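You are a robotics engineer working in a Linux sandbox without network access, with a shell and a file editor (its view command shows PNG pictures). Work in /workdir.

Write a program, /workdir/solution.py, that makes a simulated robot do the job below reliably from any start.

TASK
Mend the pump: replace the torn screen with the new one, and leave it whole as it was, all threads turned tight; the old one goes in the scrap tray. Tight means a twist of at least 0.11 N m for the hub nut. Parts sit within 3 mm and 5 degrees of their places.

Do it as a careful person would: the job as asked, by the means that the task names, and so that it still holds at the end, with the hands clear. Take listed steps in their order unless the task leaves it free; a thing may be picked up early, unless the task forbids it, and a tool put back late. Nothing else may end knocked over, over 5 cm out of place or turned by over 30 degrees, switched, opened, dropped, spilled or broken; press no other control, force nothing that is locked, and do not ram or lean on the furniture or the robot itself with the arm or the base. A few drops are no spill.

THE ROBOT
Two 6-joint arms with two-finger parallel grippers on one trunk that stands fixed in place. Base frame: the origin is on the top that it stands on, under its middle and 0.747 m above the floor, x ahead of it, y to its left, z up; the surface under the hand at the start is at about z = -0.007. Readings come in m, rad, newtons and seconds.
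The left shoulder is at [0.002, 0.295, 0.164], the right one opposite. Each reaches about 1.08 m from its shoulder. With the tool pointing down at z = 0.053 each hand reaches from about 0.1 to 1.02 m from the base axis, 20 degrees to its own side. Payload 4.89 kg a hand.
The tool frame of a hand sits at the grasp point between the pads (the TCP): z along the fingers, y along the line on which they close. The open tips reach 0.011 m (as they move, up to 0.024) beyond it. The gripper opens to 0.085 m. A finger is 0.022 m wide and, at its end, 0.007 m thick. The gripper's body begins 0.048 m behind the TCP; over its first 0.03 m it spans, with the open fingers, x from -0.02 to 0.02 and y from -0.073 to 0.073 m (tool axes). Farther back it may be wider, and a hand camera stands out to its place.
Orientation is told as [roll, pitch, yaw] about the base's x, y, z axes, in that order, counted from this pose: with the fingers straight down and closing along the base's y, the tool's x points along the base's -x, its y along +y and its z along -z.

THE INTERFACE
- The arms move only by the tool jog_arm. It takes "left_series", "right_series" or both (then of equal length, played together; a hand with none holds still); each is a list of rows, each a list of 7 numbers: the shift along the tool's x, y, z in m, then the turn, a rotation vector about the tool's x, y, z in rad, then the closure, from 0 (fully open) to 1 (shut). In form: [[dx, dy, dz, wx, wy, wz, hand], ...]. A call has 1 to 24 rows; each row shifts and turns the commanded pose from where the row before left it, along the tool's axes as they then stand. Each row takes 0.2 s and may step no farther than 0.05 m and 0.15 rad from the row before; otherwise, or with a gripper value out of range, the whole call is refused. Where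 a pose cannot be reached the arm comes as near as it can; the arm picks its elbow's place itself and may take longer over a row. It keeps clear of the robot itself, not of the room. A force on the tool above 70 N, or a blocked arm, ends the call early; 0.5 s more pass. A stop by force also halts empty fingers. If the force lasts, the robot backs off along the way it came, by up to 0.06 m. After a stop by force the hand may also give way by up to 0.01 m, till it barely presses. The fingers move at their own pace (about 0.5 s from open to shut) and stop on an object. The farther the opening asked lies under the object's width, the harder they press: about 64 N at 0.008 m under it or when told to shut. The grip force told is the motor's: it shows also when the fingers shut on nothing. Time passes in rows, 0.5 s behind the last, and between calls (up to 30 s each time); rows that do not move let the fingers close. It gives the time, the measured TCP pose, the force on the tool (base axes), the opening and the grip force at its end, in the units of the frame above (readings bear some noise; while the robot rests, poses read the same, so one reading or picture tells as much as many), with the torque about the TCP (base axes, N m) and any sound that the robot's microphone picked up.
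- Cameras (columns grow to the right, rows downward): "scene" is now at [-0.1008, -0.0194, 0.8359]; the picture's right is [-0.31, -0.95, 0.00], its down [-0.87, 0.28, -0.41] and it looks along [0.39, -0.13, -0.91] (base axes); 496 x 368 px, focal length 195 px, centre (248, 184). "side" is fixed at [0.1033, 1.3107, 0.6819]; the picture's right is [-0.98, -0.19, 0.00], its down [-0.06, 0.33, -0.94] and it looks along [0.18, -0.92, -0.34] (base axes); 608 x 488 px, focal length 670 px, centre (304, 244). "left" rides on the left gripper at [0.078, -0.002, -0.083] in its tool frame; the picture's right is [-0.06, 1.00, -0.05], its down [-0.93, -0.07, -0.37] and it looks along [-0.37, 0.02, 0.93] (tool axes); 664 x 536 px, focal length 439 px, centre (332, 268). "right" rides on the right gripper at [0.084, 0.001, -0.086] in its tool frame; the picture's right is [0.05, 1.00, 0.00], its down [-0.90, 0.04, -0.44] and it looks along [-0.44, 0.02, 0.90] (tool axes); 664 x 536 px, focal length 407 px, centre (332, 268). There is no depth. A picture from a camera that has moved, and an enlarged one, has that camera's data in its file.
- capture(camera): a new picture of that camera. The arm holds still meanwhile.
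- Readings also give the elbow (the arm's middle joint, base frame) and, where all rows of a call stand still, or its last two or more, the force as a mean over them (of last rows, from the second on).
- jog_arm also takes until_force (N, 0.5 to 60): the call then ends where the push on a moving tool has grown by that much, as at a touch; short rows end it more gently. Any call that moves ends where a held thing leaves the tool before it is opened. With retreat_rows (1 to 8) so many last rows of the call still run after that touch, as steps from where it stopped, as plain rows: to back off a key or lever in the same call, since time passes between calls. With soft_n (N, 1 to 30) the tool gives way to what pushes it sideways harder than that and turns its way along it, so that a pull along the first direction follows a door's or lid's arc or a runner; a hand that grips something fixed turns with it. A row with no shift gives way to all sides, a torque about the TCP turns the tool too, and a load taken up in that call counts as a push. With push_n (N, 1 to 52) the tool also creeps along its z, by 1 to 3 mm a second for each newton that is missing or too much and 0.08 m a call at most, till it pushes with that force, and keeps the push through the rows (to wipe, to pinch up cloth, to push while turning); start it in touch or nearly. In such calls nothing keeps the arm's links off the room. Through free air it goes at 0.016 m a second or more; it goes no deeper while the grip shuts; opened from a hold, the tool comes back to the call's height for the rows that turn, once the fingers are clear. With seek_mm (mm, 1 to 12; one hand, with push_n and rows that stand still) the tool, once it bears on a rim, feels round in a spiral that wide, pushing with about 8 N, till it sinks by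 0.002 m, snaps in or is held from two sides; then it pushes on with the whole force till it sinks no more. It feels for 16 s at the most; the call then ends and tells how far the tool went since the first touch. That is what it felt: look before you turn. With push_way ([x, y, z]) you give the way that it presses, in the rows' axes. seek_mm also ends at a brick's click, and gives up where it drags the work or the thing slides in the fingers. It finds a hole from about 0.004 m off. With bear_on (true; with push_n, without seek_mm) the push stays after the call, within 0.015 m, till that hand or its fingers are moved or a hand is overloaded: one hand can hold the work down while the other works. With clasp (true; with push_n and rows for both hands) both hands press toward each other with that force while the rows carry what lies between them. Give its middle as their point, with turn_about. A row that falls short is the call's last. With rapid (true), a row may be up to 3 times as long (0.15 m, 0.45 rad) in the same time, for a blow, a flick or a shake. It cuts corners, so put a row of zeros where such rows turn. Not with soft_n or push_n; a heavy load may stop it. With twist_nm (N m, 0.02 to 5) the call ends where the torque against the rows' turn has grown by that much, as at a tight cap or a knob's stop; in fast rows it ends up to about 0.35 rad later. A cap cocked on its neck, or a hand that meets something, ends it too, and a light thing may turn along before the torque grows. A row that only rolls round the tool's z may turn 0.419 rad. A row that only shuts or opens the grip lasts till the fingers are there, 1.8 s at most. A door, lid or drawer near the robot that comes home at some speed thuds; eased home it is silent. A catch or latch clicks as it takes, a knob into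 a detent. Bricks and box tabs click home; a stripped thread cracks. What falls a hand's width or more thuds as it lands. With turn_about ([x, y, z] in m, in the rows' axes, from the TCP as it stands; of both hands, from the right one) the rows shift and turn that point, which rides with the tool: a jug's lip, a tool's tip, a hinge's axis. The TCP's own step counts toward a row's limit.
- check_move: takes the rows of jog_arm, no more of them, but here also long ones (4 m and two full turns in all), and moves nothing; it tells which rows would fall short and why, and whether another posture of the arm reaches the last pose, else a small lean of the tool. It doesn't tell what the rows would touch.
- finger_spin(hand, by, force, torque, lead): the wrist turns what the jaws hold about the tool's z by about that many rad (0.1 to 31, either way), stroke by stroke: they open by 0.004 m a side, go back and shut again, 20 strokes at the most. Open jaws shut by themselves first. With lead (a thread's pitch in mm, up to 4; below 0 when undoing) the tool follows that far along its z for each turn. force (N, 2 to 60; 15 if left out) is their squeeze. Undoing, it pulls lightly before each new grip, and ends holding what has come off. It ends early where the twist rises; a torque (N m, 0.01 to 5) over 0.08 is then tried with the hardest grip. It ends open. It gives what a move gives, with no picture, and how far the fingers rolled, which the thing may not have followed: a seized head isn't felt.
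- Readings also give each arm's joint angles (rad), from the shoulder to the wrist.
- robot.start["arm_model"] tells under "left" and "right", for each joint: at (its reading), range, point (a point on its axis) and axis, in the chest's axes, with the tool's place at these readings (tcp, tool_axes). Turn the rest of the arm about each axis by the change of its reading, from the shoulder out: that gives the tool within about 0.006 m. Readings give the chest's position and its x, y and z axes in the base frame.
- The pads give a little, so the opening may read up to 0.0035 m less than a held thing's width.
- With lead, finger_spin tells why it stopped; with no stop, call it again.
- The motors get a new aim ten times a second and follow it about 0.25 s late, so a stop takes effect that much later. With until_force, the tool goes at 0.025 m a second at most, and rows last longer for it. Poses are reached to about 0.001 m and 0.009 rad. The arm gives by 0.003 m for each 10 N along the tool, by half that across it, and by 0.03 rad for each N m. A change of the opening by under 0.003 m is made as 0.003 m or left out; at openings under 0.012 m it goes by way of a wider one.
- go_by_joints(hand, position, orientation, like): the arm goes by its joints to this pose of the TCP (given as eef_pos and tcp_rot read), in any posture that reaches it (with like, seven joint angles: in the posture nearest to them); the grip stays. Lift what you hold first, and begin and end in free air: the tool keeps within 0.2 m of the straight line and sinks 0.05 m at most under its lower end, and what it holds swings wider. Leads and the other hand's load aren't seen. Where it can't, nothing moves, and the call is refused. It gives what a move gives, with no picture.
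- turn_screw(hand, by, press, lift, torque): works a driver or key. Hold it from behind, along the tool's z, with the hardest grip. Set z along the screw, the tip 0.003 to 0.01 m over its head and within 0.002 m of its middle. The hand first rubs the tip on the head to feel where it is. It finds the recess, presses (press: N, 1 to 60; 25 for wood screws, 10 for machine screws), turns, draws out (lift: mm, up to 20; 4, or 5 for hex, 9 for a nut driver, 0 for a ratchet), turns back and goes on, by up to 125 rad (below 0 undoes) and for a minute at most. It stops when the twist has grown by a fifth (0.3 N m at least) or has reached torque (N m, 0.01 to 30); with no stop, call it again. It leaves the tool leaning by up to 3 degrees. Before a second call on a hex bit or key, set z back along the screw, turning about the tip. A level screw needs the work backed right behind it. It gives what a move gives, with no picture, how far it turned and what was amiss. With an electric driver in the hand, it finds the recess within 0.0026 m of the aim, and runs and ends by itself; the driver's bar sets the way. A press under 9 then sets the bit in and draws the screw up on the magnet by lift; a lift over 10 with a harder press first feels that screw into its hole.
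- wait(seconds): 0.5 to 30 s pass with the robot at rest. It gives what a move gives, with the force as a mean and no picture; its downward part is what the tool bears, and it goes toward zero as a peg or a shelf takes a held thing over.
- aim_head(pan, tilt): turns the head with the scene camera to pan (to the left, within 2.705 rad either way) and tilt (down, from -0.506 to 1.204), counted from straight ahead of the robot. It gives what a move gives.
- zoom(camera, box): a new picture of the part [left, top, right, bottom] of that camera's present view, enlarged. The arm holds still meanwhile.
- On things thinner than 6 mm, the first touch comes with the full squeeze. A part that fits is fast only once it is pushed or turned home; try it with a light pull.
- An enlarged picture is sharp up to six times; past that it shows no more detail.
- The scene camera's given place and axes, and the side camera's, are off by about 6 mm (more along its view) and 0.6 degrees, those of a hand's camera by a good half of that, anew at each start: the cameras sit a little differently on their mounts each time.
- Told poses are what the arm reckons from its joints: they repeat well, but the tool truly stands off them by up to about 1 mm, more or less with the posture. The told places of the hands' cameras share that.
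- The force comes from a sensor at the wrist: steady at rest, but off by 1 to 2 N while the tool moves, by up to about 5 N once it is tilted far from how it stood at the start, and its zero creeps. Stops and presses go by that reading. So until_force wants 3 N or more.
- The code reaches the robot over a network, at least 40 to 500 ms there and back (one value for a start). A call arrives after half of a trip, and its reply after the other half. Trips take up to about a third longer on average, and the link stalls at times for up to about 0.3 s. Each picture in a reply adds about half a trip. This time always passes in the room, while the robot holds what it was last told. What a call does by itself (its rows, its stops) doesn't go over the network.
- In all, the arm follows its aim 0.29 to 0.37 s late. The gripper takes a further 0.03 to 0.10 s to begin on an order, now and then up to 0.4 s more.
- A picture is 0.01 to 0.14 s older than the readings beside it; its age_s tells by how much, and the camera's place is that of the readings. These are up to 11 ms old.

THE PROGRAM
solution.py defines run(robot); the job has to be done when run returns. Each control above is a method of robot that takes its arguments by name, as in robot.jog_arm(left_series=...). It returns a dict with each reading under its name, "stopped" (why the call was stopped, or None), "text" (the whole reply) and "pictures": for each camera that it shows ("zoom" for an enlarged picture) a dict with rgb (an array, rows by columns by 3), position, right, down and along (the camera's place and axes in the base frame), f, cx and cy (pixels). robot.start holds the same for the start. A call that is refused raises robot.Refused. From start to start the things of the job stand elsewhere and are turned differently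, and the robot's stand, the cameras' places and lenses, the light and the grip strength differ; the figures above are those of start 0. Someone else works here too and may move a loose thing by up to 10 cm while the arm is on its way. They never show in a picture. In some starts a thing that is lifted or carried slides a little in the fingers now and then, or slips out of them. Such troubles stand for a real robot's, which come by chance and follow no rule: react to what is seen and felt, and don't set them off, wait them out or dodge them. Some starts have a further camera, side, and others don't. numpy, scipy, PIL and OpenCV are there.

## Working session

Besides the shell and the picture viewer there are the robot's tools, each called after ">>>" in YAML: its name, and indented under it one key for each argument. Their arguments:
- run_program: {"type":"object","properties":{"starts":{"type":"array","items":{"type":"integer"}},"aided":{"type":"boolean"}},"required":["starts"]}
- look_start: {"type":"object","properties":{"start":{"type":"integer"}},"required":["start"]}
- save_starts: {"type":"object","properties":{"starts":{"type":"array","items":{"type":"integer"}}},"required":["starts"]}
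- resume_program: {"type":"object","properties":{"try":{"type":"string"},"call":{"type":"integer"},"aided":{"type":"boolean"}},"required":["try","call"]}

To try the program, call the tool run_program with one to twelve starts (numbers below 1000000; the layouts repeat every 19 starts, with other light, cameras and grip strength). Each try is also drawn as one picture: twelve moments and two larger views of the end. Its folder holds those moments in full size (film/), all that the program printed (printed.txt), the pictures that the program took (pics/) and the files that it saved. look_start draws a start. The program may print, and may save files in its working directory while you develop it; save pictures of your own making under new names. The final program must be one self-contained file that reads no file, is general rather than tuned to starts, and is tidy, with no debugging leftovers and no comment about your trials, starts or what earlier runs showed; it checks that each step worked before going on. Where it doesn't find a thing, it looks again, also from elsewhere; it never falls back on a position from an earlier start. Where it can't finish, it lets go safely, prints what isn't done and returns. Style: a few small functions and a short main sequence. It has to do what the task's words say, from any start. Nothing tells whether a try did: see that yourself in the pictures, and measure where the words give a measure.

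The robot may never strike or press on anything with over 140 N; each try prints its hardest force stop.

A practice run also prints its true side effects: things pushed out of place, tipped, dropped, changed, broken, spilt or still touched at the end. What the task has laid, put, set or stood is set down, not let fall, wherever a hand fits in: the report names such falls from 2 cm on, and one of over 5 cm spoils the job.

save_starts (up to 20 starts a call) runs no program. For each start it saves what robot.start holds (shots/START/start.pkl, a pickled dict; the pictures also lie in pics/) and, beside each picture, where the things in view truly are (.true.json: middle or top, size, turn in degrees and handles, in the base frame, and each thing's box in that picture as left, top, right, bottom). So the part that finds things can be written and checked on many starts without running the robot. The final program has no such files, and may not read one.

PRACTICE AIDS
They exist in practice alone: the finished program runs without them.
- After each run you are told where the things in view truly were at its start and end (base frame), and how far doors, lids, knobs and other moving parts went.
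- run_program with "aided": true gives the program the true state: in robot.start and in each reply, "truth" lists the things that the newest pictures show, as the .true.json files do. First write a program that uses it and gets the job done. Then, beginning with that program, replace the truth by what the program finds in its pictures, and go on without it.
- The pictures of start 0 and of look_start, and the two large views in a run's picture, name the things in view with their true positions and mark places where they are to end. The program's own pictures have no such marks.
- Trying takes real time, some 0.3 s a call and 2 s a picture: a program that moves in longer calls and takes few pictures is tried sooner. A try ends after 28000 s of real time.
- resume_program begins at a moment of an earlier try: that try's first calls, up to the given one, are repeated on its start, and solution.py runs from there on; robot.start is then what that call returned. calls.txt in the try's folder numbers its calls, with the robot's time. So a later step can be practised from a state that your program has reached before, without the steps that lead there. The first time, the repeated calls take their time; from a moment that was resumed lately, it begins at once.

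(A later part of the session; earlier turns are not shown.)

```bash
cd /workdir && wc -l dev/main.py dev/harness.py && cat dev/main.py
```

```text
  760 dev/main.py
   87 dev/harness.py
  847 total
"""Mend the pump: strip it, scrap the torn screen, fit the new one and build the pump up again.

Places on the bench are complex numbers x + iy. The hands are steered by their fingertips.
"""
from dataclasses import dataclass

import cv2
import numpy as np
from scipy import ndimage, signal
from scipy.spatial.transform import Rotation

TIP = 0.0238        # reach of the nearly shut fingertips beyond the TCP
LEAN = 0.55         # a hand that leans this much lets the spindle pass beside its palm
TRAVEL = 0.31       # fingertip height for crossing the bench
PUMP_TOP = 0.165    # nominal height of the whole pump
SPINDLE_TOP = 0.154
TRAY_SIDE, TRAY_FLOOR = 0.185, 0.004
TIGHT = 0.2         # N m, with a margin over the 0.11 asked for
CELL = 0.01
GRID = np.arange(-0.1, 0.9, CELL)[:, None] + 1j * np.arange(-0.9, 0.9, CELL)


class Trouble(Exception):
    """A step did not work."""


@dataclass
class Part:
    name: str
    colour: str
    folds: int          # rotational symmetry where the part's turn matters, else 0
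    seat: float         # height of its foot in the built pump
    width: float        # of the hub that is gripped
    grip: float         # fingertip height over its foot
    reach: float        # its greatest radius
    circles: np.ndarray  # radius and height of its round edges; the colour lies inside the first
    xy: complex = 0
    z: float = 0
    turn: float = 0     # a yaw at which the hand grips it squarely
    home: float = 0     # its turn in the pump as found
    hand: object = None


def pump_parts(scale):
    """The parts at the given multiple of their nominal size."""
    screen = (0.058, 0.031, 0.007, 0.0635), [(0.0635, 0.005), (0.016, 0.017), (0.0073, 0.017)]
    table = [
        ('cap', 'yellow', 0, (0.145, 0.0206, 0.002, 0.011),
         [(0.0103, 0.013), (0.0103, 0), (0.0055, 0.02)]),
        ('nut', 'red', 8, (0.1275, 0.0297, 0.0035, 0.016),
         [(0.0153, 0.0145), (0.0153, 0), (0.004, 0.0145)]),
        ('spray arm', 'white', 2, (0.108, 0.043, 0.003, 0.128),
         [(0.022, 0.019), (0.022, 0), (0.0073, 0.019)]),
        ('ring', 'yellow', 0, (0.0947, 0.029, 0.0025, 0.015),
         [(0.015, 0.0132), (0.015, 0), (0.0073, 0.0132)]),
        ('guard', 'blue', 8, (0.0755, 0.034, 0.008, 0.0655),
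         [(0.0655, 0.006), (0.0178, 0.019), (0.06, 0.006)]),
        ('torn screen', 'any', 0, *screen),
        ('new screen', 'white', 0, *screen),
        ('housing', 'any', 0, (0, 0.03, 0, 0.0715), [(0.0715, 0.07), (0.0665, 0.07)])]
    return {name: Part(name, colour, folds, *np.multiply(sizes, scale), np.multiply(circles, scale))
            for name, colour, folds, sizes, circles in table}


def wrap(angle, period=2 * np.pi):
    return (angle + period / 2) % period - period / 2


# ---------------------------------------------------------------- pictures

def project(pic, xy, z):
    """Columns and rows at which a picture shows these places."""
    rays = np.stack([xy.real, xy.imag, np.full(xy.shape, z)], -1) - pic['position']
    depth = np.maximum(rays @ pic['along'], 1e-3) / pic['f']
    return ((pic['cx'] + rays @ pic['right'] / depth).astype('f4'),
            (pic['cy'] + rays @ pic['down'] / depth).astype('f4'))


def from_above(pic, xy, z):
    """The picture redrawn on a level grid of places."""
    return cv2.remap(pic['rgb'], *project(pic, xy, z), cv2.INTER_LINEAR)


def square(cells):
    ticks = np.arange(-cells, cells + 1)
    return ticks[:, None] + 1j * ticks


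def coloured(rgb, colour):
    hue, sat, val = cv2.split(cv2.cvtColor(cv2.blur(rgb, (3, 3)), cv2.COLOR_RGB2HSV))
    return {'yellow': (hue >= 10) & (hue <= 40) & (sat > 95),
            'red': ((hue <= 13) | (hue >= 165)) & (sat > 70),
            'orange': ((hue <= 15) | (hue >= 170)) & (sat > 110),
            'blue': (hue >= 85) & (hue <= 125) & (sat > 45),
            'white': (sat < 110) & (val > 90),
            'any': val > 0}[colour] & (val > 30)


def circle_votes(view, radius):
    """For each cell away from the border, the share of a circle round it that lies on an edge."""
    blur = max(1.0, 0.012 * radius)
    tone = cv2.GaussianBlur(np.log(view.astype('f4') + 30), (0, 0), blur)
    along, across = np.gradient(tone, axis=(0, 1))
    edges = ((along + 1j * across) ** 2).sum(-1)
    edges /= abs(edges) + (0.05 / blur) ** 2
    round_ = square(int(radius) + 5)
    weight = np.exp(-((abs(round_) - radius) / blur) ** 2)
    kernel = weight * np.exp(-2j * np.angle(round_)) / weight.sum()
    return signal.fftconvolve(edges, kernel, 'valid').real


def match(pic, part, near, z, span):
    """Score (0 to 1) and place of what looks most like the part standing at height z."""
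    cell = (pic['position'][2] - z) / pic['f']
    cells = int(span / cell)
    radii = part.circles[:, 0] / cell
    views = [from_above(pic, near + cell * square(cells + int(radius) + 5), z + height)
             for radius, height in zip(radii, part.circles[:, 1])]
    votes = np.mean([circle_votes(*pair) for pair in zip(views, radii)], 0)
    band = abs(abs(square(int(radii[0]) + 5)) - radii[0] + 0.003 / cell) < 0.7
    share = signal.fftconvolve(coloured(views[0], part.colour), band / band.sum(), 'valid')
    votes *= np.clip(2 * share, 0, 1)
    places = near + cell * square(cells)
    weight = np.maximum(votes - 0.85 * votes.max(), 0) + 1e-12
    weight[abs(places - places.flat[votes.argmax()]) > 5 * cell] = 0
    return votes.max(), np.average(places, weights=weight)


def grip_turn(pic, part):
    """A hand yaw that lies along the spray arm, or square to the flats of a hub."""
    outer = min(1.3 * part.reach, 0.05)
    round_ = square(100) * outer / 100
    view = from_above(pic, part.xy + round_, part.z + 0.75 * part.circles[0, 1])
    zone = (abs(round_) < outer) & (abs(round_) > outer / 2)
    shape = coloured(view, part.colour)
    if part.folds == 2:
        shape = view.min(-1) > 0.75 * np.percentile(view.min(-1)[zone], 88)
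    corner = np.angle(np.exp(1j * part.folds * np.angle(round_[zone & shape])).sum()) / part.folds
    return corner + (np.pi / 8 if part.folds == 8 else 0)


def match_tray(pic, z):
    """Error in size and place of what looks most like the scrap tray."""
    places = 0.3 + 0.002 * square(350)
    shape = coloured(from_above(pic, places, z + 0.02), 'orange').astype('u1')
    found = [(1.0, 0j)]
    for outline in cv2.findContours(shape, cv2.RETR_EXTERNAL, cv2.CHAIN_APPROX_SIMPLE)[0]:
        (column, row), sides, _ = cv2.minAreaRect(outline)
        sides = 0.002 * np.array([*sides, cv2.contourArea(cv2.convexHull(outline)) ** 0.5])
        found.append((abs(sides - TRAY_SIDE).max(), places[0, 0] + 0.002 * (row + 1j * column)))
    return min(found, key=lambda tray: tray[0])


def bare_bench(pic):
    """Cells of GRID that a picture shows as empty bench: the wide, smooth area of dull grey."""
    rows, columns = np.indices(pic['rgb'].shape[:2])
    rays = np.stack([columns - pic['cx'], rows - pic['cy'], 0 * rows + pic['f']], -1)
    rays = rays @ [pic['right'], pic['down'], pic['along']] @ pic['tool']
    past_fingers = rays[..., 0] > -0.6 * rays[..., 2]
    pixels = project(pic, GRID, 0)
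    seen = cv2.remap(past_fingers.astype('u1'), *pixels, cv2.INTER_NEAREST) > 0
    middle = seen & (abs(GRID.real - 0.3) < 0.15) & (abs(GRID.imag) < 0.45)
    tone = np.log(cv2.GaussianBlur(pic['rgb'], (0, 0), 2).astype('f4') + 20)
    tones = cv2.remap(tone, *pixels, cv2.INTER_NEAREST)[middle]
    tone -= np.median(tones[tones[:, 0] <= np.percentile(tones[:, 0], 75)], 0)
    smooth = np.hypot(*np.gradient(tone, axis=(0, 1))).max(-1) < 0.03
    grey = (np.ptp(tone, axis=-1) < 0.2) & (abs(tone.mean(-1) - 0.1) < 0.8)
    areas, _ = ndimage.label(ndimage.minimum_filter(smooth & grey, 9) & past_fingers)
    areas = cv2.remap(areas.astype('f4'), *pixels, cv2.INTER_NEAREST).astype(int)
    sizes = np.bincount(areas[middle], minlength=areas.max() + 1)
    return (areas > 0) & (sizes[areas] > 100)


# ---------------------------------------------------------------- one arm

def tool_axes(pose):
    return Rotation.from_euler('xyz', pose[3:]).as_matrix() @ np.diag([-1.0, 1, -1])


def tip_to_tcp(pose):
    lean, yaw = pose[4:]
    rise = 0.0115 * np.sin(lean)
    return np.array([rise * np.cos(yaw), rise * np.sin(yaw), TIP * np.cos(lean) + rise])


class Hand:
    """An arm with its camera. A pose is the lowest fingertip's x, y, z, then roll, lean and yaw."""

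    def __init__(self, robot, side):
        self.robot, self.side, self.reply = robot, side, robot.start
        self.base = complex(*robot.start['arm_model'][side]['point'][0][:2])
        self.sign = np.sign(self.base.imag)
        self.closure, self.heard, self.resting = 0.0, '', False
        self.camera_error = np.zeros(3)
        self.aim = self.pose()

    def read(self, name):
        return np.array(self.reply[f'{self.side}_{name}'])

    def pose(self):
        pose = np.r_[self.read('eef_pos'), self.read('tcp_rot')]
        heading = -self.sign * self.read('joint angles')[0]
        pose[5] = heading + wrap(pose[5] - heading)
        pose[:3] -= tip_to_tcp(pose)
        return pose

    def heading(self, wrist):
        """Direction of the arm's plane with the wrist over this place."""
        reach = np.maximum(abs(wrist - self.base), 0.134)
        return np.angle(wrist - self.base) + self.sign * np.arcsin(0.133 / reach)

    def jog(self, rows, **limits):
        """Play rows of shifts and turns. True if one of the given limits ended them."""
        for first in range(0, len(rows), 24):
            series = [[*map(float, row), self.closure] for row in rows[first:first + 24]]
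            self.reply = self.robot.jog_arm(**{f'{self.side}_series': series}, **limits)
            text, stop = self.reply['text'], self.reply['stopped']
            self.heard += ''.join(line for line in text.splitlines() if line.startswith('heard'))
            if stop and limits and ('asked' in stop or 'seek_mm' in limits) and 'held thing' not in stop:
                return True
            if stop or 'out of reach' in text:
                self.aim = self.pose()
                raise Trouble(stop or f'the {self.side} hand cannot reach its goal')
        return False

    def rows_to(self, goal, step, turn):
        """Rows that lead to a pose, on an arc round the arm's base."""
        change = goal - self.aim
        start, end = (complex(*pose[:2]) - self.base for pose in (self.aim, goal))
        sweep = np.log(end) - np.log(start)
        length = np.hypot(abs(sweep) * max(abs(start), abs(end)), change[2])
        if change[:5].any() or goal[4]:
            turn = min(turn, 0.14)
        count = int(max(length / step, np.linalg.norm(change[3:]) / turn)) + 1
        frames = []
        for share in np.linspace(0, 1, count + 1):
            pose, xy = self.aim + share * change, start * np.exp(share * sweep)
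            frames.append((tip_to_tcp(pose) + [xy.real, xy.imag, pose[2]], tool_axes(pose)))
        return [np.r_[axes.T @ (there - here), Rotation.from_matrix(axes.T @ next_axes).as_rotvec()].round(9)
                for (here, axes), (there, next_axes) in zip(frames, frames[1:])]

    def go(self, xy=None, z=None, yaw=None, lean=None, step=0.044, turn=0.41, **limits):
        """Move to a pose; what is left out stays. True if one of the given limits ended the move."""
        wanted = ([None, None] if xy is None else [xy.real, xy.imag]) + [z, 0, lean, yaw]
        goal = np.array([old if new is None else new for old, new in zip(self.aim, wanted)])
        self.resting = False
        stopped = self.jog(self.rows_to(goal, step, turn), **limits)
        self.aim = np.where(goal != self.aim, self.pose(), goal) if stopped else goal
        return stopped

    def feel(self, z, force=6):
        """Move gently up or down to z. True if something was in the way."""
        return self.go(z=z, step=0.005, until_force=force)

    def settle(self, xy, z, yaw, lean):
        """Go to a nearby pose in free air, and take up what the arm is short of it."""
        self.go(xy, z, yaw, lean)
        error = self.pose() - self.aim
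        if abs(error[:3]).max() > 0.0006 or abs(error[3:]).max() > 0.009:
            self.aim = self.pose()
            self.go(xy, z, yaw, lean)

    def travel(self, xy, z, yaw, lean):
        """Go to a pose; if it is not close by, then over the top of all that stands on the bench."""
        if abs(xy - complex(*self.aim[:2])) > 0.03 or abs(self.aim[4:] - [lean, yaw]).max() > 0.45:
            if self.aim[2] < TRAVEL:
                self.go(z=TRAVEL)
            self.go(xy, max(z, TRAVEL), yaw, lean)
        if z < TRAVEL or abs(z - self.aim[2]) + abs(lean - self.aim[4]) > 0:
            self.settle(xy, z, yaw, lean)

    def grip(self, opening):
        """Open or shut the jaws, and tell the width that they came to."""
        closure = float(np.clip(1 - opening / 0.085, 0, 1))
        if closure != self.closure:
            self.closure = closure
            self.jog([np.zeros(6)])
        return self.read('width')

    def holds(self):
        return self.closure == 1 and self.read('width') > 0.004

    def look(self):
        pic = dict(self.robot.capture(camera=self.side)['pictures'][self.side])
        pic['tool'] = tool_axes(self.pose())
        pic['position'] = pic['position'] + pic['tool'] @ self.camera_error
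        return pic


# ---------------------------------------------------------------- the bench

class Bench:
    """What is known of the work place, and the steps of the job."""

    def __init__(self, robot):
        self.hands = [Hand(robot, 'left'), Hand(robot, 'right')]
        self.z, self.scale, self.pump, self.tray = 0.0, 1.0, None, None
        self.parts, self.stack, self.pictures, self.free = {}, [], [], None

    def rest(self, hand):
        """Put a hand up high, its shoulder turned away from a pump that stands close."""
        if not hand.resting:
            close = self.pump is not None and abs(self.pump - hand.base) < 0.3
            hand.travel(0.44 + 1j * hand.sign * (0.17 if close else 0.27), 0.5, 0, 0.1)
            hand.resting = True

    def make_way_for(self, hand):
        self.rest(self.hands[self.hands[0] is hand])

    def survey(self, shift=0.0):
        """Take pictures of the whole bench from above."""
        self.pictures = []
        for hand in sorted(self.hands, key=lambda hand: hand.aim[2]):
            self.rest(hand)
        for hand in self.hands:
            for x, y, lean in ((0.44, 0.27, 0.1), (0.4, 0.28, 0.5), (0.38, 0.08, 0.5), (0.33, 0.1, 0)):
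                hand.go(x + shift + 1j * hand.sign * y, 0.5, 0, lean)
                self.pictures.append(hand.look())
            self.rest(hand)

    def best_match(self, pictures, part, near, z, span):
        return max((match(pic, part, near, z, span) for pic in pictures), key=lambda found: found[0])

    def find_work(self):
        """Find the pump by its guard, the tray and the empty parts of the bench."""
< truncated lines 330-430 >
....12)
        way = np.exp(1j * yaw)
        wrist, camera = xy + 0.27 * np.sin(lean) * way, xy + 0.135 * np.sin(lean - 0.63) * way
        ahead = np.exp(1j * hand.heading(wrist))
        discs = [(xy, 0.06), (camera, 0.03), (wrist, 0.05), (wrist - 0.1 * ahead, 0.05),
                 (wrist + (0.133j * hand.sign - 0.1) * ahead, 0.05)]
        reach = abs(wrist - hand.base)
        return (self.crowding(tall, discs) + np.exp((0.29 - reach) / 0.008) + np.exp((reach - 0.7) / 0.05)
                + 0.1 * abs(yaw - np.angle(xy - hand.base)))

    def spare_place(self, hand, part, most_heading=1.2):
        """The roomiest empty place and hand yaw for laying a part on the bench."""
        taken = ~self.free | (abs(GRID - hand.base) < 0.15) | (abs(GRID - self.tray) < 0.1)
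        for other in self.parts.values():
            if other is not part:
                along = (GRID - other.xy) * np.exp(-1j * other.turn)
                taken |= (abs(along) < other.reach + 0.005) & (abs(along.imag) < other.circles[0, 0] + 0.005)
        xy = GRID[~taken & (GRID.real > 0.1)][:, None] + np.zeros(9)
        yaw = np.angle(xy - hand.base) + np.linspace(-1.4, 1.4, 9)
        radius = part.circles[0, 0]
        body = [(xy + share * (part.reach - radius) * np.exp(1j * yaw), radius) for share in np.linspace(-1, 1, 7)]
        cost = (self.crowding(taken, body) / 3 + self.crowding(taken, [(xy, part.width / 2 + 0.025)])
                + self.arm_crowding(hand, xy, yaw, LEAN if radius > 0.05 else 0) + 0.3 * abs(xy - self.pump)
                + 100 * (hand.sign * hand.heading(xy) > most_heading))
        if cost.min() > 30:
            raise Trouble(f'there is no room on the bench for the {part.name}')
        return xy.flat[cost.argmin()], yaw.flat[cost.argmin()]

    def stance(self, hand, part, xy):
        """The yaw and lean with which to grip a part at a place."""
        yaw = np.angle(xy - hand.base)
        lean = LEAN if part.circles[0, 0] > 0.05 else 0
        if abs(xy - self.pump) > 0.03:
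            lean = LEAN if abs(xy - hand.base) < 0.275 else lean
            yaws = yaw + np.linspace(-1.4, 1.4, 15)
            yaw = yaws[self.arm_crowding(hand, xy + 0 * yaws, yaws, lean).argmin()]
        elif lean:
            yaw = self.open_side()
        if part.folds:
            yaw += wrap(part.turn - yaw, 2 * np.pi / part.folds)
        return yaw, lean

    # ------------------------------------------------------------ taking and placing

    def over_spindle(self):
        return self.z + PUMP_TOP * self.scale + 0.025

    def sight(self, hand, part):
        """Bring the open hand over a part and measure where it is; look farther if it has moved."""
        self.make_way_for(hand)
        mounted = any(part is each for each in self.stack)
        for attempt in range(5):
            xy = self.pump if mounted else part.xy
            hand.travel(xy, self.over_spindle() if mounted else part.z + 0.065, *self.stance(hand, part, xy))
            hand.grip(part.width + 0.03)
            pic = hand.look()
            score, found = match(pic, part, xy, part.z, 0.025)
            if score < 0.3:
                hand.travel(xy + 0.05 * np.exp(1j * hand.aim[5]), TRAVEL + 0.02 * attempt, hand.aim[5], 0.45)
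                score, found = match(hand.look(), part, xy, part.z, 0.17)
                pic = None
            if score < 0.25:
                self.survey(-0.03 * attempt)
                score, found = self.best_match(self.pictures, part, 0.3, part.z, 0.65)
            if score < 0.25:
                continue
            part.xy = found
            if mounted:
                self.pump = found
            if pic and abs(found - xy) < 0.006:
                part.turn = grip_turn(pic, part) if part.folds else 0
                return
        raise Trouble(f'the {part.name} is not to be seen')

    def grasp(self, part):
        hand = part.hand
        self.sight(hand, part)
        hand.travel(part.xy, hand.aim[2] - 0.015, *self.stance(hand, part, part.xy))
        hand.grip(part.width + 0.016)
        if hand.feel(part.z + part.grip) and hand.aim[2] > part.z + part.grip + 0.003:
            raise Trouble(f'something is in the way of gripping the {part.name}')
        if abs(hand.grip(0) - part.width) > 0.0035:
            hand.grip(part.width + 0.03)
            raise Trouble(f'the jaws did not shut on the {part.name}')

    def lift(self, part):
        """Raise a gripped part; if it is on the pump, then slowly until it is off the spindle."""
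        hand = part.hand
        if part is self.stack[-1]:
            if hand.feel(self.z + SPINDLE_TOP * self.scale + part.grip + 0.008, 10):
                hand.feel(part.z + part.grip)
                self.let_go(part)
                raise Trouble(f'the {part.name} sticks on the spindle')
            self.stack.pop()
        hand.go(z=TRAVEL, step=0.025)

    def let_go(self, part):
        part.hand.grip(part.width + 0.016)
        part.hand.go(z=max(part.hand.aim[2] + 0.04, self.over_spindle() if part is self.stack[-1] else 0),
                     step=0.025)

    def set_down(self, part, xy, z, yaw):
        hand = part.hand
        hand.travel(xy, z + part.grip + 0.045, yaw, hand.aim[4])
        if not hand.feel(z + part.grip - 0.008, 5) or hand.aim[2] > z + part.grip + 0.012:
            raise Trouble(f'the {part.name} found no level place to lie')
        part.xy, part.z, part.turn = xy, z, yaw
        self.let_go(part)

    def lay_aside(self, part):
        arm, hand = self.parts['spray arm'], part.hand
        ends = self.pump + np.array([1, -1]) * arm.reach * np.exp(1j * arm.home)
        brushes_shoulder = part.seat > arm.seat and abs(ends - hand.base).min() < 0.24
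        xy, yaw = self.spare_place(hand, part, 0 if brushes_shoulder else 1.2)
        self.set_down(part, xy, self.z, yaw)

    def thread_on(self, part, rest_height):
        """Lower a held part over the spindle until it bears at the given height."""
        hand, lean = part.hand, part.hand.aim[4]
        yaw = self.open_side() if lean else np.angle(self.pump - hand.base)
        if part.folds:
            yaw += wrap(part.home - yaw, 2 * np.pi / part.folds)
        hand.travel(self.pump, self.z + SPINDLE_TOP * self.scale + part.grip + 0.015, yaw, lean)
        goal = self.z + rest_height + part.grip
        for _ in range(4):
            if not hand.feel(goal - 0.005):
                break
            if hand.aim[2] < goal + 0.003:
                part.xy, part.z, part.turn = self.pump, self.z + rest_height, yaw
                self.stack.append(part)
                return
            down = tool_axes(hand.aim).T @ [0, 0, -1]
            hand.jog([np.zeros(6)] * 2, push_n=8, seek_mm=6, push_way=down.tolist())
            hand.aim[:3] = hand.pose()[:3]
        raise Trouble(f'the {part.name} does not go down the spindle')

    def recover(self, part):
        """After a failed step: lay the part aside if it is still held, else note where it fell."""
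        hand = part.hand
        if hand.holds() and part is not self.stack[-1]:
            hand.go(z=TRAVEL, step=0.01)
            self.lay_aside(part)
            return
        if hand.closure == 1 and part is not self.stack[-1]:
            part.xy, part.z = complex(*hand.aim[:2]), self.z
            if abs(part.xy - self.pump) < 0.01:
                part.z = self.z + part.seat
                self.stack.append(part)
        self.let_go(part)

    def persist(self, step, name):
        """Do a step with a part, trying again if it fails."""
        for tries_left in reversed(range(5)):
            try:
                return step(self.parts[name])
            except Trouble as trouble:
                print(f'{name}: {trouble}')
                self.recover(self.parts[name])
                if not tries_left:
                    raise

    # ------------------------------------------------------------ steps of the job

    def take_off(self, part):
        self.grasp(part)
        if part.name == 'guard' and part is self.stack[-1]:
            part.home = part.turn
        self.lift(part)
        self.lay_aside(part)

    def pull_off(self, cap):
        """Pull the cap off while the other hand holds the pump down."""
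        hand, helper = self.hands
        side = self.open_side()
        self.grasp_cap(cap, side)
        spot = self.pump + 0.063 * self.scale * np.exp(
            1j * (side + wrap(self.parts['spray arm'].turn - side, np.pi / 2)))
        beside, over = spot + 0.1 * np.exp(1j * side), self.z + self.parts['nut'].seat + 0.015
        helper.grip(0)
        helper.travel(beside, over, side, 0.8)
        try:
            helper.go(spot, step=0.02)
            if not helper.feel(self.z + self.parts['guard'].seat, 5):
                raise Trouble('the pump was not felt under the holding hand')
            helper.go(z=helper.aim[2] - 0.007, step=0.003)
            hand.heard = ''
            for _ in range(6):
                hand.go(z=hand.aim[2] + 0.003, step=0.002)
                if 'pop' in hand.heard:
                    break
            else:
                hand.go(z=cap.z + cap.grip, step=0.003)
                raise Trouble('the cap does not come off')
        finally:
            helper.go(z=over, step=0.01)
            helper.go(beside)
            self.rest(helper)
        self.lift(cap)
        self.lay_aside(cap)

    def grasp_cap(self, cap, side):
        self.grasp(cap)

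    def strokes(self, nut, way):
        """Grip the nut anew again and again; yield the yaw at which each stroke is to end."""
        hand = nut.hand
        end = hand.heading(self.pump) + way * 7 * np.pi / 8
        for _ in range(16):
            yield end
            hand.go(z=max(hand.pose()[2], self.z + nut.seat + 0.002))
            hand.grip(nut.width + 0.011)
            hand.go(yaw=end - way * 7 * np.pi / 4)
            if abs(hand.grip(0) - nut.width) > 0.0035:
                raise Trouble('the jaws lost the nut')
        raise Trouble('the nut turns without end')

    def unscrew(self, nut):
        """Turn the nut back under a light pull until it follows the hand."""
        hand = nut.hand
        self.grasp(nut)
        slack = hand.read('contact_force')[2]
        for end in self.strokes(nut, 1):
            hand.go(z=hand.pose()[2] + 0.003)
            hand.go(yaw=end)
            if hand.read('contact_force')[2] > slack - 3:
                break
        self.lift(nut)
        self.lay_aside(nut)

    def scrap(self, part):
        hand = part.hand
        self.sight_tray(hand)
        self.grasp(part)
        self.lift(part)
        self.set_down(part, self.tray, self.z + TRAY_FLOOR, self.stance(hand, part, self.tray)[0])
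        self.sight(hand, part)
        self.sight_tray(hand)
        if abs(part.xy - self.tray) > 0.035:
            raise Trouble(f'the {part.name} is not in the tray')

    def sight_tray(self, hand):
        self.make_way_for(hand)
        bearing = np.angle(self.tray - hand.base)
        hand.travel(self.tray + 0.06 * np.exp(1j * bearing), TRAVEL + 0.04, bearing, 0.45)
        hand.grip(0.085)
        error, tray = match_tray(hand.look(), self.z)
        if error > 0.015:
            self.survey()
            error, tray = min((match_tray(pic, self.z) for pic in self.pictures), key=lambda tray: tray[0])
        if error > 0.03:
            raise Trouble('the tray is not to be seen')
        self.tray = tray

    def fetch(self, part, rest_height):
        """Measure where the pump stands, then bring a part from the bench onto its spindle."""
        if part is not self.stack[-1]:
            self.sight(part.hand, self.stack[-1])
            self.grasp(part)
            self.lift(part)
            self.thread_on(part, rest_height)
            self.let_go(part)

    def refit(self, part):
        """Put a part back on the pump, turned as it was found."""
        hand = part.hand
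        self.fetch(part, part.seat)
        for _ in range(4 if part.folds else 0):
            self.sight(hand, part)
            error = wrap(part.home - part.turn, 2 * np.pi / part.folds)
            if abs(error) < 0.045:
                return
            self.grasp(part)
            hand.go(yaw=hand.aim[5] + error, turn=0.05)
            self.let_go(part)

    def screw_on(self, nut):
        """Run the nut down its thread under a light push, and twist it tight."""
        hand = nut.hand
        self.fetch(nut, nut.seat + 0.009 * self.scale)
        self.grasp(nut)
        seated = self.z + nut.seat + nut.grip
        slack = hand.read('torque')[2]
        for end in self.strokes(nut, -1):
            level = hand.pose()[2]
            nut.z = level - nut.grip
            hand.go(z=level - 0.002)
            if (hand.go(yaw=end, turn=0.41 if level > seated + 0.003 else 0.12, twist_nm=0.08)
                    and hand.go(yaw=end - 0.1, turn=0.025, twist_nm=0.25)):
                break
        for _ in range(30):
            hand.go(yaw=hand.aim[5] - 0.006)
            if hand.read('torque')[2] - slack > TIGHT:
                break
        else:
            raise Trouble('the nut does not get tight')
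        if hand.pose()[2] > seated + 0.003:
            raise Trouble('the nut binds before it is home')
        nut.z = self.z + nut.seat
        self.let_go(nut)

    def press_on(self, cap):
        """Set the cap on the spindle and press on its top until it snaps home."""
        hand = cap.hand
        hand.heard = ''
        self.fetch(cap, cap.seat + 0.001)
        top = self.z + PUMP_TOP * self.scale
        height = self.touch(hand, self.pump, top, hand.aim[5])
        for force in (25, 40, 52):
            if 'snap' not in hand.heard:
                hand.go(z=height + 0.001, step=0.01)
                hand.jog([np.zeros(6)] * 10, push_n=force)
                hand.aim[2] = hand.pose()[2]
                hand.go(z=top + 0.03, step=0.01)
        if 'snap' not in hand.heard or self.touch(hand, self.pump, top, hand.aim[5]) > top + 0.002:
            raise Trouble('the cap does not snap home')


def run(robot):
    bench = Bench(robot)
    steps = [(bench.pull_off, 'cap'), (bench.unscrew, 'nut'), (bench.take_off, 'spray arm'),
             (bench.take_off, 'ring'), (bench.take_off, 'guard'), (bench.scrap, 'torn screen'),
             (bench.refit, 'new screen'), (bench.refit, 'guard'), (bench.refit, 'ring'),
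             (bench.refit, 'spray arm'), (bench.screw_on, 'nut'), (bench.press_on, 'cap')]
    try:
        bench.find_work()
        bench.measure()
        while steps:
            bench.persist(*steps[0])
            steps.pop(0)
        print('The pump is mended.')
    except (Trouble, robot.Refused) as trouble:
        undone = ', '.join(f'{step.__name__.replace("_", " ")} the {name}' for step, name in steps)
        print(f'Stopped because {trouble}. Not done: {undone}.')
    for hand in sorted(bench.hands, key=lambda hand: hand.resting):
        bench.rest(hand)
```

```bash
cd /workdir && cat dev/harness.py && ls . runs dev && cat tab.py && python tab.py
```

```text
# ======================= DEV HARNESS =======================
import pickle as _pk, sys as _sys, time as _time
_NAMES={'cap':'spindle cap','nut':'hub nut','ring':'bearing ring','guard':'filter guard','housing':'pump housing'}
_T={}; _LOG=[]; _N=[0]; _B=[None]; _CLK=[0]; _STATES={}
class _Robot:
    def __init__(s,r): s._r=r; s.start=r.start; s.Refused=r.Refused; s._note(r.start)
    def _note(s,rep):
        if 'clock' in rep: _CLK[0]=rep['clock']
        for t in rep.get('truth',[]) or []:
            o=_T.get(t['name']); k='centre' if 'centre' in t else 'top'
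            if o and k in o and np.hypot(*(np.array(o[k])-t[k])[:2])>0.008 and _B[0]:
                if not any(h.closure==1 and abs(complex(*h.read('eef_pos')[:2])-complex(*o[k][:2]))<0.03 for h in _B[0].hands):
                    print('   !! MOVED',_N[0],t['name'],o[k],'->',t[k],t.get('yaw'),t.get('tilt'))
            _T[t['name']]=t
    def __getattr__(s,n):
        f=getattr(s._r,n)
        def g(**k):
            rep=f(**k); _N[0]+=1; s._note(rep)
            for l in rep['text'].split('\n'):
                if l.startswith('heard') or 'out of reach' in l or 'since the first' in l: print('   |',_N[0],l[:200])
            if rep.get('stopped') and 'asked' not in rep['stopped']: print('   | STOP',_N[0],rep['stopped'][:200])
            return rep
        return g
def _tr(name):
    t=_T.get(_NAMES.get(name,name))
    return (t['centre'],t['yaw'],t['tilt'],t['foot_top_z'][0]) if t and 'centre' in t else None
def _c(z): return '(%.4f,%.4f)'%(z.real,z.imag)
_match=match
def match(pic,part,near,z,span):
    s,xy=_match(pic,part,near,z,span)
    if span<0.25:
        t=_tr(part.name)
        print('     match',_N[0],part.name,'span',span,'score %.2f'%s,_c(xy),'err mm %s dz %.1f'%(np.round((xy-complex(*t[0][:2]))*1e3,1),(z-t[3])*1e3) if t else '')
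        _LOG[-1].setdefault('m',[]).append((part.name,near,z,span,s,xy,_B[0].scale))
    return s,xy
_gt=grip_turn
def grip_turn(pic,part):
    a=_gt(pic,part); t=_tr(part.name)
    print('     turn',part.name,'%.1f'%np.degrees(a),'err %.1f'%np.degrees(wrap(a-np.radians(t[1]+(22.5 if part.folds==8 else 0)),2*np.pi/part.folds)) if t else '')
    return a
_look=Hand.look
def _l(s):
    p=_look(s); q={k:v for k,v in p.items() if k!='rgb'}
    _LOG.append(dict(n=_N[0],side=s.side,pic=q,pose=s.pose(),truth=dict(_T),bias=s.camera_error.copy())); return p
Hand.look=_l
def _state():
    b=_B[0]; d={k:v for k,v in b.__dict__.items() if k not in('hands','parts','stack','pictures')}
    P={n:{k:(v.side if k=='hand' and v else v) for k,v in p.__dict__.items() if k in('xy','z','turn','home','hand')} for n,p in b.parts.items()}
    H=[{k:(v.copy() if hasattr(v,'shape') and v.shape else v) for k,v in h.__dict__.items() if k not in('robot','reply')} for h in b.hands]
    return _pk.dumps((d,P,H,[p.name for p in b.stack]))
def _trace(cls,name):
    f=getattr(cls,name,None)
    if f is None: return
    def g(s,*a,**k):
        part=next((x for x in a if isinstance(x,Part)),None); hand=s if isinstance(s,Hand) else next((x for x in a if isinstance(x,Hand)),part and part.hand)
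        if name=='persist': _STATES[_N[0]]=_state(); print('== call',_N[0],'t',_CLK[0],a[0].__name__,a[1:])
        t0=_time.process_time(); r=f(s,*a,**k)
        if name=='persist': return r
        o=[('  ' if cls is Bench else '    ')+name,_N[0],part.name if part else '',hand.side if hand else '']
        if name=='spare_place': o+=[_c(r[0]),round(r[1],2)]
        elif name in('find_work','measure'): o+=[_c(s.pump),_c(s.tray),'z %.4f scale %.3f'%(s.z,s.scale),'cpu %.1f'%(_time.process_time()-t0),_tr('housing'),_T.get('pump housing',{}).get('size')]
        elif name=='calibrate': o+=[_c(s.pump),np.round(hand.camera_error*1e3,1),_tr('cap')]
        elif name=='sight_tray': o+=[_c(s.tray),_T.get('scrap tray')and(_T['scrap tray'].get('top') or _T['scrap tray'].get('centre'))]
        elif name=='search': o+=[_c(part.xy),_tr(part.name)]
        else: o+=[r,'pose',np.round(hand.pose(),4).tolist(),'F',hand.read('contact_force').tolist(),'Tz',hand.read('torque')[2],'w',hand.read('width'),hand.read('grasp_force'),_tr(part.name) if part else '']
        print(*o); return r
    g.__name__=name; setattr(cls,name,g)
for _n in 'persist find_work measure calibrate touch search spare_place grasp lift thread_on set_down sight_tray let_go'.split(): _trace(Bench,_n)
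_trace(Hand,'feel')
_st=Bench.strokes
def _s(s,nut,way):
    for e in _st(s,nut,way):
        try: yield e
        finally:
            h=nut.hand; print('     stroke',_N[0],'z %.4f'%h.pose()[2],'F',h.read('contact_force').tolist(),'Tz',h.read('torque')[2],'w',h.read('width'),_tr('nut'))
Bench.strokes=_s
_init=Bench.__init__
def _i(s,r): _init(s,r); _B[0]=s
Bench.__init__=_i
_run=run
def run(robot):
    try: _run(_Robot(robot))
    finally:
        _pk.dump((_LOG,_STATES),open('log.pkl','wb'))
        print('END t',_CLK[0]); print('.'*2000)
.:
dev
m.png
m2.png
m_scene0.png
m_scene1.png
pics
runs
shots
solution.py
start0
tab.py

dev:
exp_reasm.py
harness.py
lib0.py
lib1.py
main.py
map0.py
mont.py
t1.py
top.py
v.py

runs:
002_start0
003_start0
004_start0
007_start4
008_start0
009_start0
010_start0
011_start0
012_start0
013_start0
014_start0
015_start0
016_start1
016_start10
016_start11
016_start12
016_start2
016_start3
016_start4
016_start5
016_start6
016_start7
016_start8
016_start9
import json,pickle,sys,glob,numpy as np
for s in sorted(range(59),key=lambda s:(s%19,s)):
    T={}
    for f in glob.glob(f'shots/{s}/pics/*.true.json'):
        for t in json.load(open(f))['things']: T[t['name']]=t
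    P=lambda t:tuple(round(x,2) for x in t.get('centre',t.get('top'))[:2])
    h=T['pump housing'];n=T.get('new screen');tr=T.get('scrap tray')
    print(s,'P',P(h),h['size'][2],h['yaw'],T['spray arm']['yaw']-h['yaw'],'S',n and (P(n),n['tilt']),'T',tr and P(tr),'L',P(T['leaflet']) if 'leaflet' in T else None,*[(k.split()[0],*P(t),t['size'][2]) for k,t in T.items() if k not in('filter guard','bearing ring','torn screen','spindle cap','pump housing','new screen','scrap tray','spray arm','hub nut','leaflet')])
0 P (0.29, -0.12) 0.154 -169.0 0.0 S ((0.26, -0.36), 0) T (0.23, 0.13) L (0.56, -0.07) ('cereal', 0.38, -0.66, 0.28)
19 P (0.29, -0.12) 0.154 -169.0 0.0 S ((0.26, -0.36), 0) T (0.23, 0.13) L (0.56, -0.07) ('cereal', 0.38, -0.66, 0.28)
38 P (0.29, -0.12) 0.154 -169.0 0.0 S ((0.26, -0.36), 0) T (0.23, 0.13) L (0.56, -0.07) ('cereal', 0.38, -0.66, 0.28)
57 P (0.29, -0.12) 0.154 -169.0 0.0 S ((0.26, -0.36), 0) T (0.23, 0.13) L (0.56, -0.07) ('cereal', 0.38, -0.66, 0.28)
1 P (0.28, 0.0) 0.172 128.0 0.0 S ((0.2, -0.28), 0) T (0.12, 0.19) L None ('honey', 0.38, -0.26, 0.095)
20 P (0.28, 0.0) 0.172 128.0 0.0 S ((0.2, -0.28), 0) T (0.12, 0.19) L None ('honey', 0.38, -0.26, 0.095)
39 P (0.28, 0.0) 0.172 128.0 0.0 S ((0.2, -0.28), 0) T (0.12, 0.19) L None ('honey', 0.38, -0.26, 0.095)
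58 P (0.28, 0.0) 0.172 128.0 0.0 S ((0.2, -0.28), 0) T (0.12, 0.19) L None ('honey', 0.38, -0.26, 0.095)
2 P (0.31, 0.1) 0.159 -83.0 0.0 S ((0.24, -0.11), 0) T (0.31, 0.38) L (0.59, 0.24)
21 P (0.31, 0.1) 0.159 -83.0 0.0 S ((0.24, -0.11), 0) T (0.31, 0.38) L (0.59, 0.24)
40 P (0.31, 0.1) 0.159 -83.0 0.0 S None T (0.31, 0.38) L (0.59, 0.24)
3 P (0.18, 0.17) 0.151 -76.0 0.0 S ((0.34, 0.41), 0) T (0.33, -0.03) L (0.63, 0.36)
22 P (0.18, 0.17) 0.151 -76.0 0.0 S ((0.34, 0.41), 0) T (0.33, -0.03) L (0.63, 0.36)
41 P (0.18, 0.17) 0.151 -76.0 0.0 S ((0.34, 0.41), 0) T (0.33, -0.03) L None
4 P (0.19, 0.06) 0.172 -74.0 0.0 S ((0.08, 0.26), 0) T (0.27, -0.13) L (0.53, 0.2)
23 P (0.19, 0.06) 0.172 -74.0 0.0 S ((0.08, 0.26), 0) T (0.27, -0.13) L (0.53, 0.2) ('soda', 0.54, -0.26, 0.122)
42 P (0.19, 0.06) 0.172 -74.0 0.0 S ((0.08, 0.26), 0) T (0.27, -0.13) L (0.53, 0.2) ('soda', 0.54, -0.26, 0.122)
5 P (0.29, 0.06) 0.155 -82.0 0.0 S ((0.26, 0.29), 0) T (0.18, -0.21) L (0.53, 0.04) ('soda', 0.56, 0.42, 0.122) ('honey', 0.32, 0.48, 0.095) ('instant', 0.39, -0.46, 0.1)
24 P (0.29, 0.06) 0.155 -82.0 0.0 S ((0.26, 0.29), 0) T (0.18, -0.21) L (0.53, 0.04) ('soda', 0.56, 0.42, 0.122) ('honey', 0.32, 0.48, 0.095)
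43 P (0.29, 0.06) 0.155 -82.0 0.0 S ((0.26, 0.29), 0) T (0.18, -0.21) L (0.53, 0.04) ('soda', 0.56, 0.42, 0.122) ('instant', 0.39, -0.46, 0.1) ('honey', 0.32, 0.48, 0.095)
6 P (0.15, 0.1) 0.151 -89.0 0.0 S ((0.32, 0.33), 0) T (0.25, -0.12) L (0.56, 0.14)
25 P (0.15, 0.1) 0.151 -89.0 0.0 S ((0.32, 0.33), 0) T (0.25, -0.12) L (0.56, 0.14)
44 P (0.15, 0.1) 0.151 -89.0 0.0 S ((0.32, 0.33), 0) T (0.25, -0.12) L (0.56, 0.14)
7 P (0.23, 0.15) 0.171 -100.0 0.0 S ((0.33, 0.37), 0) T (0.23, -0.07) L (0.61, 0.23) ('ketchup', 0.46, -0.08, 0.19)
26 P (0.23, 0.15) 0.171 -100.0 0.0 S ((0.33, 0.37), 0) T (0.23, -0.07) L (0.61, 0.23) ('ketchup', 0.46, -0.08, 0.19)
45 P (0.23, 0.15) 0.171 -100.0 0.0 S ((0.33, 0.37), 0) T (0.23, -0.07) L (0.61, 0.23) ('ketchup', 0.46, -0.08, 0.19)
8 P (0.42, 0.08) 0.174 -127.0 0.0 S ((0.25, 0.35), 0) T (0.29, -0.15) L (0.68, 0.16) ('paper', 0.47, 0.38, 0.279)
27 P (0.42, 0.08) 0.174 -127.0 0.0 S ((0.25, 0.35), 0) T (0.29, -0.15) L (0.68, 0.16) ('paper', 0.47, 0.38, 0.279)
46 P (0.42, 0.08) 0.174 -127.0 0.0 S ((0.25, 0.35), 0) T (0.29, -0.15) L (0.68, 0.16) ('paper', 0.47, 0.38, 0.279)
9 P (0.26, -0.12) 0.174 -96.0 0.0 S ((0.27, -0.34), 0) T (0.21, 0.14) L (0.55, -0.12) ('instant', 0.59, -0.46, 0.1)
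28 P (0.26, -0.12) 0.174 -96.0 0.0 S ((0.27, -0.34), 0) T (0.21, 0.14) L (0.55, -0.12) ('instant', 0.59, -0.46, 0.1)
47 P (0.26, -0.12) 0.174 -96.0 0.0 S ((0.27, -0.34), 0) T (0.21, 0.14) L (0.55, -0.12) ('instant', 0.59, -0.46, 0.1)
10 P (0.34, 0.18) 0.173 -78.0 0.0 S ((0.39, 0.4), 0) T (0.24, -0.05) L (0.61, 0.19) ('chickpeas', 0.43, -0.25, 0.11)
29 P (0.34, 0.18) 0.173 -78.0 0.0 S ((0.39, 0.4), 0) T (0.24, -0.05) L (0.61, 0.19) ('chickpeas', 0.43, -0.25, 0.11)
48 P (0.34, 0.18) 0.173 -78.0 0.0 S ((0.39, 0.4), 0) T (0.24, -0.05) L (0.61, 0.19) ('chickpeas', 0.43, -0.25, 0.11)
11 P (0.39, 0.15) 0.174 -81.0 0.0 S ((0.11, 0.22), 0) T (0.28, -0.11) L (0.65, 0.25) ('toilet', 0.6, -0.12, 0.1) ('applesauce', 0.48, 0.57, 0.14)
30 P (0.39, 0.15) 0.174 -81.0 0.0 S ((0.11, 0.22), 0) T (0.28, -0.11) L (0.65, 0.25) ('applesauce', 0.48, 0.57, 0.14) ('toilet', 0.6, -0.12, 0.1)
49 P (0.39, 0.15) 0.174 -81.0 0.0 S ((0.11, 0.22), 0) T (0.28, -0.11) L (0.65, 0.25) ('applesauce', 0.48, 0.57, 0.14) ('toilet', 0.6, -0.12, 0.1)
12 P (0.29, 0.03) 0.164 -106.0 0.0 S ((0.38, 0.31), 0) T (0.21, -0.15) L (0.58, 0.09) ('applesauce', 0.44, -0.24, 0.14) ('cereal', 0.41, -0.49, 0.28)
31 P (0.29, 0.03) 0.164 -106.0 0.0 S ((0.38, 0.31), 0) T (0.21, -0.15) L (0.58, 0.09) ('applesauce', 0.44, -0.24, 0.14) ('cereal', 0.41, -0.49, 0.28)
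50 P (0.29, 0.03) 0.164 -106.0 0.0 S ((0.38, 0.31), 0) T (0.21, -0.15) L (0.58, 0.09) ('applesauce', 0.44, -0.24, 0.14) ('cereal', 0.41, -0.49, 0.28)
13 P (0.28, -0.13) 0.157 -44.0 0.0 S ((0.24, -0.36), 0) T (0.26, 0.18) L (0.51, -0.1) ('ketchup', 0.67, 0.24, 0.19)
32 P (0.28, -0.13) 0.157 -44.0 0.0 S ((0.24, -0.36), 0) T (0.26, 0.18) L (0.51, -0.1) ('ketchup', 0.67, 0.24, 0.19)
51 P (0.28, -0.13) 0.157 -44.0 0.0 S ((0.24, -0.36), 0) T (0.26, 0.18) L (0.51, -0.1) ('ketchup', 0.67, 0.24, 0.19)
14 P (0.28, 0.15) 0.158 -92.0 0.0 S ((0.29, 0.4), 0) T (0.23, -0.14) L (0.53, 0.28) ('water', 0.47, -0.07, 0.2)
33 P (0.28, 0.15) 0.158 -92.0 0.0 S ((0.29, 0.4), 0) T (0.23, -0.14) L (0.53, 0.28) ('water', 0.47, -0.07, 0.2)
52 P (0.28, 0.15) 0.158 -92.0 0.0 S ((0.29, 0.4), 0) T (0.23, -0.14) L (0.53, 0.28) ('water', 0.47, -0.07, 0.2)
15 P (0.32, -0.1) 0.173 -63.0 0.0 S ((0.3, -0.34), 0) T (0.24, 0.16) L (0.57, -0.12)
34 P (0.32, -0.1) 0.173 -63.0 0.0 S ((0.3, -0.34), 0) T (0.24, 0.16) L (0.57, -0.12) ('instant', 0.47, 0.35, 0.1)
53 P (0.32, -0.1) 0.173 -63.0 0.0 S ((0.3, -0.34), 0) T (0.24, 0.16) L (0.57, -0.12)
16 P (0.24, 0.11) 0.164 -161.0 0.0 S ((0.29, 0.38), 0) T (0.29, -0.16) L (0.58, 0.17) ('instant', 0.51, 0.56, 0.1)
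35 P (0.24, 0.11) 0.164 -161.0 0.0 S ((0.29, 0.38), 0) T (0.29, -0.16) L (0.58, 0.17)
54 P (0.24, 0.11) 0.164 -161.0 0.0 S ((0.29, 0.38), 0) T (0.29, -0.16) L (0.58, 0.17) ('instant', 0.51, 0.56, 0.1)
17 P (0.37, 0.11) 0.171 -117.0 0.0 S ((0.23, -0.1), 0) T (0.26, 0.41) L (0.59, 0.1) ('soda', 0.57, 0.46, 0.122)
36 P (0.37, 0.11) 0.171 -117.0 0.0 S ((0.23, -0.1), 0) T (0.26, 0.41) L (0.59, 0.1) ('soda', 0.57, 0.46, 0.122)
55 P (0.37, 0.11) 0.171 -117.0 0.0 S ((0.23, -0.1), 0) T (0.26, 0.41) L (0.59, 0.1) ('soda', 0.57, 0.46, 0.122)
18 P (0.25, 0.06) 0.153 -75.0 0.0 S ((0.19, 0.27), 0) T (0.26, -0.18) L (0.56, 0.19)
37 P (0.25, 0.06) 0.153 -75.0 0.0 S ((0.19, 0.27), 0) T None L (0.56, 0.19)
56 P (0.25, 0.06) 0.153 -75.0 0.0 S ((0.19, 0.27), 0) T (0.26, -0.18) L (0.56, 0.19)
```

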